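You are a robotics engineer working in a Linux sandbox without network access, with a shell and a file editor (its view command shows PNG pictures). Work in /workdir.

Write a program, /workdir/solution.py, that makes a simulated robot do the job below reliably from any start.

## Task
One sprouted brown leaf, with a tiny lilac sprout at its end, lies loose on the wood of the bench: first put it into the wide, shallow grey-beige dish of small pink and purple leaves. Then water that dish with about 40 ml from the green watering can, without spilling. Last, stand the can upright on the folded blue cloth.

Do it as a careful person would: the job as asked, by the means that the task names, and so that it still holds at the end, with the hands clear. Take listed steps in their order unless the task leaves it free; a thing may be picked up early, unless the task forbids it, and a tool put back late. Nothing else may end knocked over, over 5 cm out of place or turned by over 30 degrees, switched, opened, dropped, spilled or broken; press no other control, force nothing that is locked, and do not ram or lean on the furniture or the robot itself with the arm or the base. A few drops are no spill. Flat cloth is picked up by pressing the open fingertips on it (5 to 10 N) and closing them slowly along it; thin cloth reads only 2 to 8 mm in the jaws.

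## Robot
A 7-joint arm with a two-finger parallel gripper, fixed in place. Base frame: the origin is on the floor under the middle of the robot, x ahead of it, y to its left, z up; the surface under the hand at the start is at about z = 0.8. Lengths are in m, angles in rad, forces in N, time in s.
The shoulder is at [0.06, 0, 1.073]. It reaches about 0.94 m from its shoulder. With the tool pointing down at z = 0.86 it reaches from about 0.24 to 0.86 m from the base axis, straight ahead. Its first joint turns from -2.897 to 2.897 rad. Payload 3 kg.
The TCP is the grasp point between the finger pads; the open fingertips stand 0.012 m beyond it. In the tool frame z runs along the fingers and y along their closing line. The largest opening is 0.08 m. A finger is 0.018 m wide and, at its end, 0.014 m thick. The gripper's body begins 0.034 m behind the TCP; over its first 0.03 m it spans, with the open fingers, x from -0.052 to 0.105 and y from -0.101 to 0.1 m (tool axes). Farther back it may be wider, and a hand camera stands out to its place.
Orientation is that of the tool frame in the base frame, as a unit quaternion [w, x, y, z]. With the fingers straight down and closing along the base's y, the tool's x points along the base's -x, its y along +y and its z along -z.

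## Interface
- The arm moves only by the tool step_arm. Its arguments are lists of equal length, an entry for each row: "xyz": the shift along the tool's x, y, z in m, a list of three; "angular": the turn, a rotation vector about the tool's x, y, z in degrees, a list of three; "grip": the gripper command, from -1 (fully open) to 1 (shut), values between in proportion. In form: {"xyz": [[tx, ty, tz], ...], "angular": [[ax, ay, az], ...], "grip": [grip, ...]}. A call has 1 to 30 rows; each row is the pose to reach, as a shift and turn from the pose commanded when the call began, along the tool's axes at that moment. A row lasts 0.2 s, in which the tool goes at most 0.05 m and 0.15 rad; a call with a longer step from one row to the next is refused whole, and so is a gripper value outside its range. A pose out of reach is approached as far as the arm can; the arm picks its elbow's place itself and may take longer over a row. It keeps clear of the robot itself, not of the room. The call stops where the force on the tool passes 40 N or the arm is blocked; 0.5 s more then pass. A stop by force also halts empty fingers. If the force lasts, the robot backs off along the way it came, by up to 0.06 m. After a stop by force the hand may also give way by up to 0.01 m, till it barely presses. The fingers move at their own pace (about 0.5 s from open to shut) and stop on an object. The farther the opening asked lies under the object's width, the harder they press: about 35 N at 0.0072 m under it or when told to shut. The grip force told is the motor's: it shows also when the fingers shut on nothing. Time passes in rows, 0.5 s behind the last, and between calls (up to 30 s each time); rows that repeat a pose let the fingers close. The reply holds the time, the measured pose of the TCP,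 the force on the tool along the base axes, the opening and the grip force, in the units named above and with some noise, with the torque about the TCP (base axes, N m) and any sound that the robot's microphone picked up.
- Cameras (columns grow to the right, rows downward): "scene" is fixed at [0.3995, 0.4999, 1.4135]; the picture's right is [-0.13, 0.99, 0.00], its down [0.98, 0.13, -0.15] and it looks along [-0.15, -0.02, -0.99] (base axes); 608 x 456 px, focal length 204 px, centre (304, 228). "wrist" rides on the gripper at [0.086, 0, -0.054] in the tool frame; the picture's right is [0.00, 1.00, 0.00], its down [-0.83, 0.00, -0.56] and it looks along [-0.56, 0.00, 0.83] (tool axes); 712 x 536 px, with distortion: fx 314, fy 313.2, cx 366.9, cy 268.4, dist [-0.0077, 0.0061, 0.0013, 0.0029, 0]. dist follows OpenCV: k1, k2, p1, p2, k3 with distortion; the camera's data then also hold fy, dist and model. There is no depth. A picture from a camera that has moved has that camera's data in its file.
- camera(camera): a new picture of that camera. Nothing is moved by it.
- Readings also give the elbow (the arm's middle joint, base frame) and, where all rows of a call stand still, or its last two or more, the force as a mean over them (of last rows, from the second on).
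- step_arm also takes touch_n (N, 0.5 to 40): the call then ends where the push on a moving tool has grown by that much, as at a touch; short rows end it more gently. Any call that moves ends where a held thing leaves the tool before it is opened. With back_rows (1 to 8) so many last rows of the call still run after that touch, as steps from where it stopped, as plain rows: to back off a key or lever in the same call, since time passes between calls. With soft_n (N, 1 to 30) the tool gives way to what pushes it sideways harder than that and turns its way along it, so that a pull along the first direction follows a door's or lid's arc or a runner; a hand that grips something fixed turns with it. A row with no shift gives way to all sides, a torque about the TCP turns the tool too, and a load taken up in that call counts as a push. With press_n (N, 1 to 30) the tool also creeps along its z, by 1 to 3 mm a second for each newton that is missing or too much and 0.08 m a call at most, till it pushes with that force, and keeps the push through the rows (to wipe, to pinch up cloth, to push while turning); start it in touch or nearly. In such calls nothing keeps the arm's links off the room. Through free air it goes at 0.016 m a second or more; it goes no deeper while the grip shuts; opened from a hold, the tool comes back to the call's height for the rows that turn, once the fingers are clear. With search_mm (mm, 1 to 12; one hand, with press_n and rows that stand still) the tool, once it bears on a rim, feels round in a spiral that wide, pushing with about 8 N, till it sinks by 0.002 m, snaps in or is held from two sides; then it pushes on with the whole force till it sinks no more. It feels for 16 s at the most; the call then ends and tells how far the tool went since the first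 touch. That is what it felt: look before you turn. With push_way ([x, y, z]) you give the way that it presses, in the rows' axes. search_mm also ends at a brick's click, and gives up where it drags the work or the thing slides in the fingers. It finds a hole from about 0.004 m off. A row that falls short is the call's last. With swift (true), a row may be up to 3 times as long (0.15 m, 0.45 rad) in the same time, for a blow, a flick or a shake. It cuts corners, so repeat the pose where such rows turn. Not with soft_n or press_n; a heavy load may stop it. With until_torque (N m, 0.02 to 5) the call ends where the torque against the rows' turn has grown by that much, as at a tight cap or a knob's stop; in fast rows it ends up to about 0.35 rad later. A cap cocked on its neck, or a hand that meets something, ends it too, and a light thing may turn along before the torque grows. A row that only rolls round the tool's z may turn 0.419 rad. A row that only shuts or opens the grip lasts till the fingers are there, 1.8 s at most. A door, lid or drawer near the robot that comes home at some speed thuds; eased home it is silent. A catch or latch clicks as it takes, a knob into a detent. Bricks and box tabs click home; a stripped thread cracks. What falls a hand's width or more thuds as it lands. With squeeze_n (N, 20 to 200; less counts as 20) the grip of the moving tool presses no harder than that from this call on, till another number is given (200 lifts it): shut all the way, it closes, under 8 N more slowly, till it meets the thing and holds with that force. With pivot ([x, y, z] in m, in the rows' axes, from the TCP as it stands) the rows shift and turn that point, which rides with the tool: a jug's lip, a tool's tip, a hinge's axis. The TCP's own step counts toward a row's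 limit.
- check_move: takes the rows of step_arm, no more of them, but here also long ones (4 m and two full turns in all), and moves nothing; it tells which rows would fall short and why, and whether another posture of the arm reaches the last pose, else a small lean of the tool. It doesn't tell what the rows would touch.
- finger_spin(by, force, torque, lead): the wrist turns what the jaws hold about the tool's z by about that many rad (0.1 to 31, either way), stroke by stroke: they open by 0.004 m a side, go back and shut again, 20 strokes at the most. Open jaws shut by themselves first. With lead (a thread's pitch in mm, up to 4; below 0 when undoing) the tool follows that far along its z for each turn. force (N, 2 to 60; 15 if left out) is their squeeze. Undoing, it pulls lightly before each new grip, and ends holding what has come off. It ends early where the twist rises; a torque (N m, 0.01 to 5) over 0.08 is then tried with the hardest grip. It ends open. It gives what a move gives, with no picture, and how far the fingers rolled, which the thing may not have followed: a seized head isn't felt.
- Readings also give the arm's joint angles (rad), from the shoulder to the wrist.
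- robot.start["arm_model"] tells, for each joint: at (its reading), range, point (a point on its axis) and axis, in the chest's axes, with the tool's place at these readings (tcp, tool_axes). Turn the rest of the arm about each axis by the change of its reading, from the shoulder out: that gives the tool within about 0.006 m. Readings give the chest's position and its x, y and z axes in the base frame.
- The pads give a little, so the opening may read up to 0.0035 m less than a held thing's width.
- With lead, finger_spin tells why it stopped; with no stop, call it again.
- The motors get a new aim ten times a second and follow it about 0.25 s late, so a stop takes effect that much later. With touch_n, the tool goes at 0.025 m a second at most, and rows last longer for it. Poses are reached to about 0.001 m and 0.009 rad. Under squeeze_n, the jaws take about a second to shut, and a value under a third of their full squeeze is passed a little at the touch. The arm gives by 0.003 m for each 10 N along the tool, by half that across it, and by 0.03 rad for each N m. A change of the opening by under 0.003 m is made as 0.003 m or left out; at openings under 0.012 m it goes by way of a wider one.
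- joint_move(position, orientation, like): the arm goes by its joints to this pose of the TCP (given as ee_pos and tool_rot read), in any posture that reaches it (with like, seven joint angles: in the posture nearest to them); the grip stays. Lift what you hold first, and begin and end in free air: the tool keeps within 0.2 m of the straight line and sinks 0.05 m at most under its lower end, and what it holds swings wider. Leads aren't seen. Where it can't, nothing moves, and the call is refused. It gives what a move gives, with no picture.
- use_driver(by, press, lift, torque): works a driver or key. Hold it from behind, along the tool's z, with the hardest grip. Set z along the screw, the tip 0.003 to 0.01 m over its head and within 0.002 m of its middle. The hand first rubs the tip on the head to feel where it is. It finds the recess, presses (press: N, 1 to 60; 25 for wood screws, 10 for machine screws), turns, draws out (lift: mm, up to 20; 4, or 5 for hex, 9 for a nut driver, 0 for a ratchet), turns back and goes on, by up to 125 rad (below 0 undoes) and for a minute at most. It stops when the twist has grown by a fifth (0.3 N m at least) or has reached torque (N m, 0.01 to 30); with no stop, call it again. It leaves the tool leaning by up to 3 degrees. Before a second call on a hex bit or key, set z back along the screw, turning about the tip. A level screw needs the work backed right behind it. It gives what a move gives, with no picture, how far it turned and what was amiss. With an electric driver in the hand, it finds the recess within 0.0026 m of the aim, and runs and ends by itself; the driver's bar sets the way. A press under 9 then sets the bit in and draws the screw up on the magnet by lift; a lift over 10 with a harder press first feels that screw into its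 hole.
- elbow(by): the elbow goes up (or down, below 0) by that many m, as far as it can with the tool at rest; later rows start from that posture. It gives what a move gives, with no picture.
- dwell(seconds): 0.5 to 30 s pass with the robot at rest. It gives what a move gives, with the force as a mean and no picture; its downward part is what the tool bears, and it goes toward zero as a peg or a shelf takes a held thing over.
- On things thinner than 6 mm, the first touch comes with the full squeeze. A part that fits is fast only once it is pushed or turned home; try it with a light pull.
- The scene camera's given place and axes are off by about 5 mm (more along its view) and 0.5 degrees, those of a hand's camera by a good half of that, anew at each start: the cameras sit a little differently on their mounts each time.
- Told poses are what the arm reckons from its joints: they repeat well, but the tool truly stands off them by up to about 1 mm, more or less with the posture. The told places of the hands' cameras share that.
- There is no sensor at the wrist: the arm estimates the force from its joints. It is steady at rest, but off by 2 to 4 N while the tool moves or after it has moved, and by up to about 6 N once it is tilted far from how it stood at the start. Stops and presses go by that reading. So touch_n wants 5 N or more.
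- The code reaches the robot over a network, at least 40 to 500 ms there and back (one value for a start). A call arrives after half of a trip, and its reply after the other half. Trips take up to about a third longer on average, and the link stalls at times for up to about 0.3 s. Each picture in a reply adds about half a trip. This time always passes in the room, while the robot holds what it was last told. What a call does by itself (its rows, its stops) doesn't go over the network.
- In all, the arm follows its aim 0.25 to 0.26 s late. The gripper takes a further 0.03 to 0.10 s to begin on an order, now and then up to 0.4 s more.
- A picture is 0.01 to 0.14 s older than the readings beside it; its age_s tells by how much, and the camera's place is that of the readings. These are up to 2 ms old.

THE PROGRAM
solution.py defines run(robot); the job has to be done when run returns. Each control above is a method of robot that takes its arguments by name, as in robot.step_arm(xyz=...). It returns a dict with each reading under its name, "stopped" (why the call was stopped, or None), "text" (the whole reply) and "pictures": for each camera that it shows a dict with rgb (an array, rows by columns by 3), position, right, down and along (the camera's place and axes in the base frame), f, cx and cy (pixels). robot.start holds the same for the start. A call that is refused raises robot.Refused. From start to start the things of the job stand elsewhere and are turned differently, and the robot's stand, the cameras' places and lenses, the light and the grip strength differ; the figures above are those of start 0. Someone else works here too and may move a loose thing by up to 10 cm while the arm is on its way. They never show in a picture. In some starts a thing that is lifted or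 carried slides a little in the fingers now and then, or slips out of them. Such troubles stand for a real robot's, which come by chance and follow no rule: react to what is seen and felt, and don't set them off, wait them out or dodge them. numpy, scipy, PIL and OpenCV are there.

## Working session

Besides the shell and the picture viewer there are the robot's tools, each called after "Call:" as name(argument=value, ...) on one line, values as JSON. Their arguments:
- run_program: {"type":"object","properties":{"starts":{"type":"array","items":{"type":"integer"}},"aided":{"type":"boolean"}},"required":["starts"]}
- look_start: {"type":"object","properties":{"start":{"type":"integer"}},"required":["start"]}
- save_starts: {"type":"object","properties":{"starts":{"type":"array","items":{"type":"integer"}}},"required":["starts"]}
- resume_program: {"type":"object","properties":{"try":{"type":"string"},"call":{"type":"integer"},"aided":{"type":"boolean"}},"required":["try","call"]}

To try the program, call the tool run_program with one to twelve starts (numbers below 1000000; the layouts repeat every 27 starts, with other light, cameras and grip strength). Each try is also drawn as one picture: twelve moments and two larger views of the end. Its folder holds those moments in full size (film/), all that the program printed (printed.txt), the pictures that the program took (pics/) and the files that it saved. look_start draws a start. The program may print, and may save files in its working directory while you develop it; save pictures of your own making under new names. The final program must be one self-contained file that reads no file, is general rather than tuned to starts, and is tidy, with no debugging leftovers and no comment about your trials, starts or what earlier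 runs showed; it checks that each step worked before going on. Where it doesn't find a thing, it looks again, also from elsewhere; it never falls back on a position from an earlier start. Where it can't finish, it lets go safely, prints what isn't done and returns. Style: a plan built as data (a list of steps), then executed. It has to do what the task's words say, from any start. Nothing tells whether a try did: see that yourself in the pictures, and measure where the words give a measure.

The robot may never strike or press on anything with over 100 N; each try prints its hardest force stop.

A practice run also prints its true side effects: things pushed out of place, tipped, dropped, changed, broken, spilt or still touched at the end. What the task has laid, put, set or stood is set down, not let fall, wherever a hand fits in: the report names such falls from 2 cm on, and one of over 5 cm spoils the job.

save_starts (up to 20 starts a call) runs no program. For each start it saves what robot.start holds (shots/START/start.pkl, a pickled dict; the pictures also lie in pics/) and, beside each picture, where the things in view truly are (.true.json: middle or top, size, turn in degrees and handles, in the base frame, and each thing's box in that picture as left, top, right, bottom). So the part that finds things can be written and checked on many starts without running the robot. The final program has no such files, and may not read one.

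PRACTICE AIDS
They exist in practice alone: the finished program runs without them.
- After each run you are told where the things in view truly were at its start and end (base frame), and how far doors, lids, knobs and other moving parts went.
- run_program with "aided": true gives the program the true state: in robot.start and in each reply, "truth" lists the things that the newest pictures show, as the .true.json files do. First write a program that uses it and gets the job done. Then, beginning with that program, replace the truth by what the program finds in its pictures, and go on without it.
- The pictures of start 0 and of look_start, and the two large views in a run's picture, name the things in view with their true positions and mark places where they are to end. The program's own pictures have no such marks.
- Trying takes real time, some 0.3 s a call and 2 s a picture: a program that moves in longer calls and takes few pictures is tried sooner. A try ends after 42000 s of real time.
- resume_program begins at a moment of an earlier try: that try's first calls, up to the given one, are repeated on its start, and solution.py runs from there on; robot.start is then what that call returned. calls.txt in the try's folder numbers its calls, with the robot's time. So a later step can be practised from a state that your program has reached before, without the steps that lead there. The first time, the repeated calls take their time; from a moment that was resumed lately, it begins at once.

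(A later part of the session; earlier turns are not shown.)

View /workdir/runs/050_start162000/film.png

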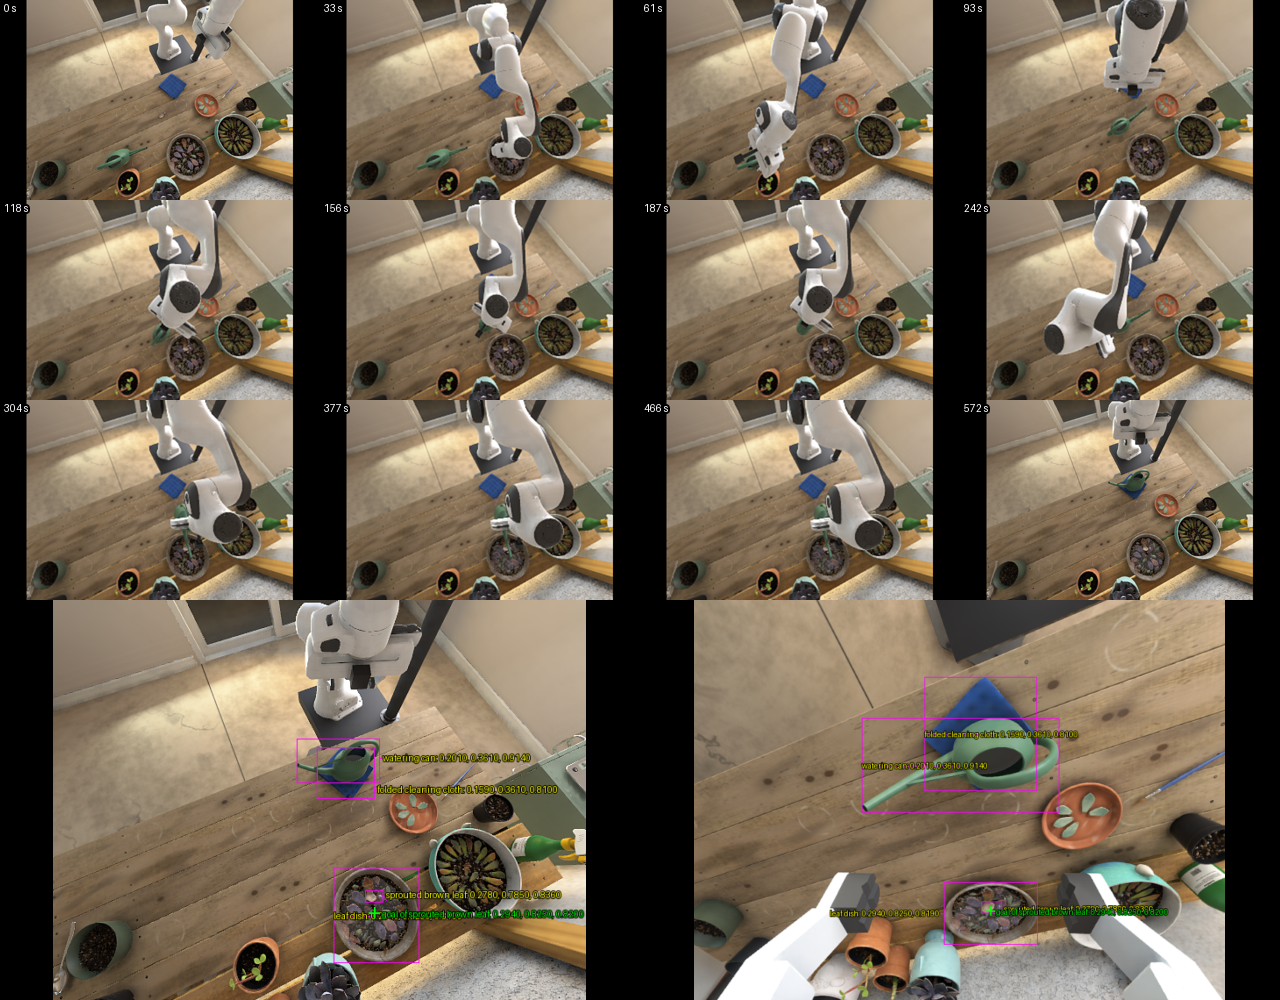

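```bash
cd /workdir && python - <<'EOF'
import cv2,glob,numpy as np
fs=sorted(glob.glob('runs/049_*/film.png')+glob.glob('runs/050_*/film.png'))
ims=[]
for f in fs:
    im=cv2.imread(f)[600:1000,693:1226]; im=cv2.resize(im,(320,240),interpolation=cv2.INTER_AREA)
    cv2.putText(im,f.split('start')[1].split('/')[0],(4,18),0,0.6,(0,255,255),2); ims.append(im)
cv2.imwrite('v/a.png',np.vstack([np.hstack(ims[i:i+6]) for i in range(0,24,6)]))
EOF
for d in runs/049_* runs/050_*; do cmp -s solution.py $d/solution.py || echo differs $d; done; echo "slips: $(cat runs/049_*/printed.txt runs/050_*/printed.txt | grep -c "can isn't in the fingers") in $(grep -l "can isn't in the fingers" runs/049_*/printed.txt runs/050_*/printed.txt | wc -l) tries"; cat runs/049_*/printed.txt runs/050_*/printed.txt | sort | uniq -c; sed -n 1,28p solution.py
```

```text
slips: 10 in 7 tries
     24 Done.
      4 Poured 35 ml.
      2 Poured 37 ml.
      2 Poured 38 ml.
      4 Poured 39 ml.
      3 Poured 40 ml.
      3 Poured 42 ml.
      2 Poured 43 ml.
      3 Poured 44 ml.
      1 Poured 45 ml.
      3 Trouble: the can doesn't tip with the hand.
      1 Trouble: the can hasn't been set down on the cloth.
     10 Trouble: the can isn't in the fingers.
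     10 Trouble: the dish hasn't got its water.
"""Puts the sprouted leaf into the dish, waters the dish with 40 ml and stands the can on the cloth.

Everything is found with the wrist camera, by colour and shape, and seen again just before it is handled.
The can is held so that this camera looks into it: the dose is read from the water's level.
PLAN, at the end, lists the steps. Each is checked, and tried again if it didn't work.
Poses are 4 x 4 matrices, in the base frame unless said otherwise.
"""
import math
from collections import Counter
from dataclasses import dataclass
from itertools import product
from operator import methodcaller
from typing import Callable

import cv2
import numpy as np
from scipy.interpolate import make_interp_spline
from scipy.ndimage import convolve, distance_transform_edt, map_coordinates
from scipy.optimize import brentq, least_squares
from scipy.spatial import ConvexHull
from scipy.spatial.transform import Rotation

BENCH = 0.8
UP = np.array([0.0, 0.0, 1.0])
X_AXIS, Y_AXIS = np.eye(3)[:2]
DEG = math.pi / 180
```

View /workdir/v/a.png

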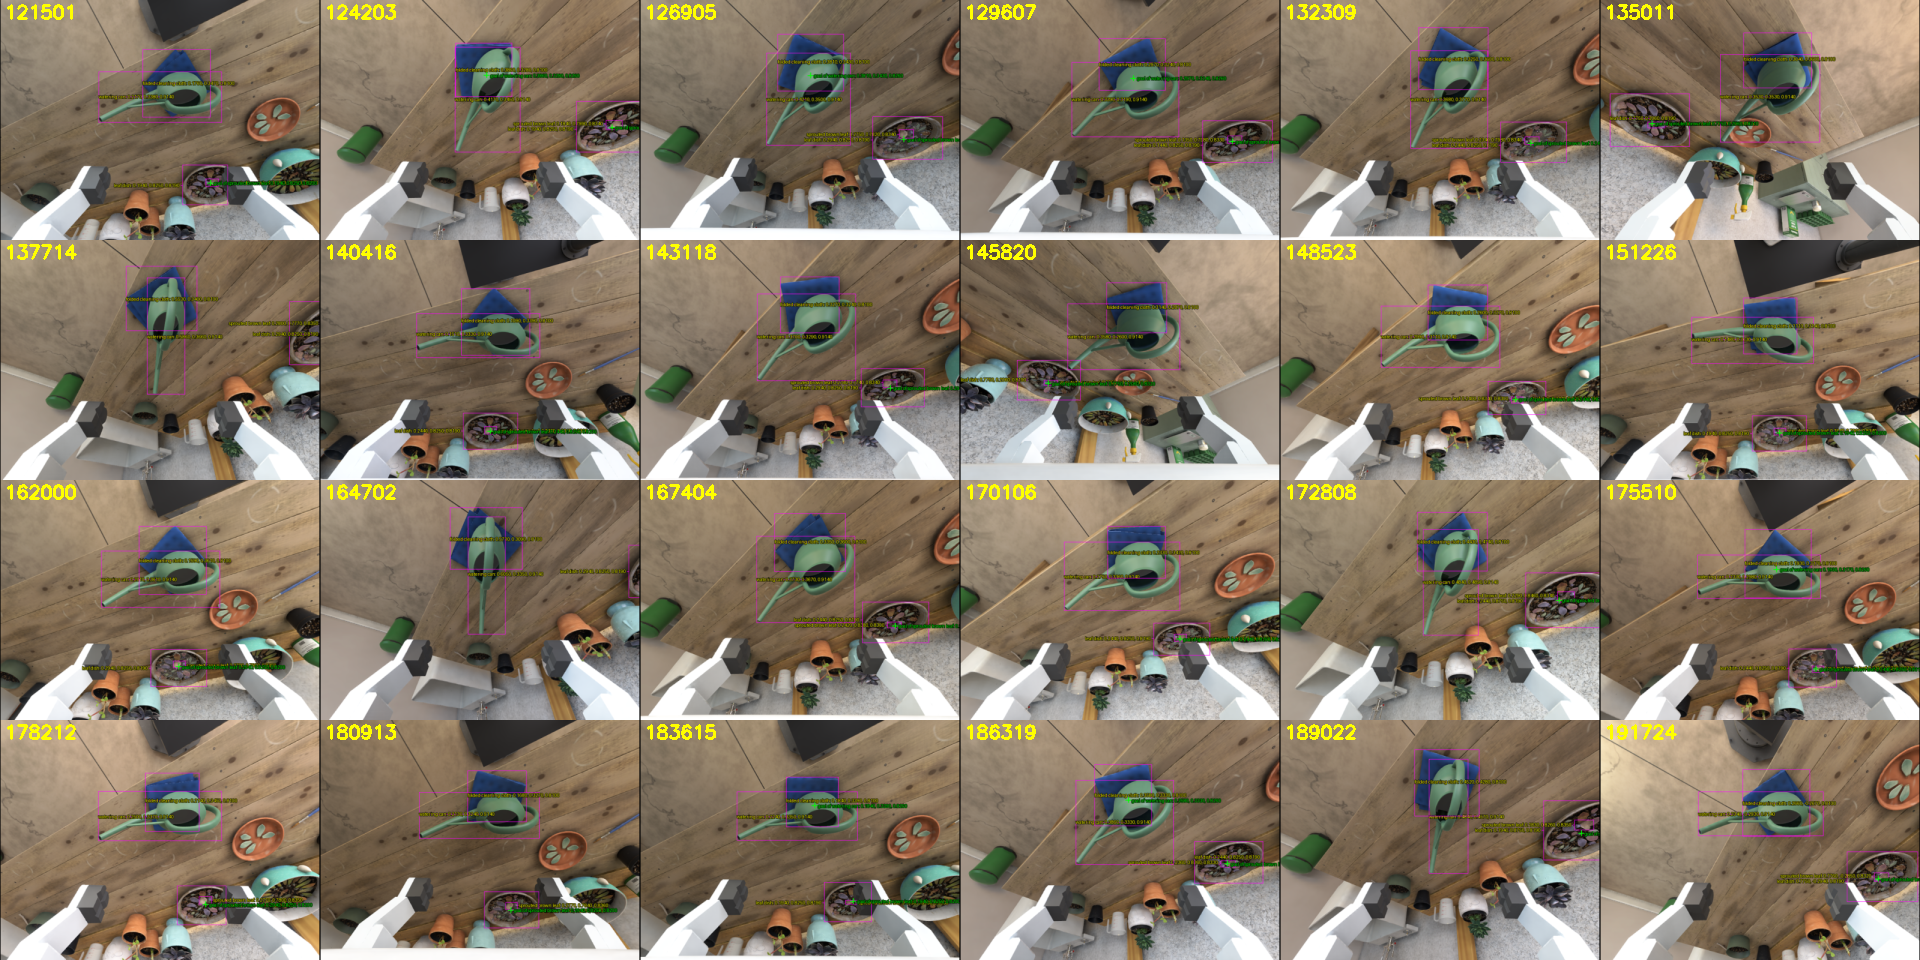

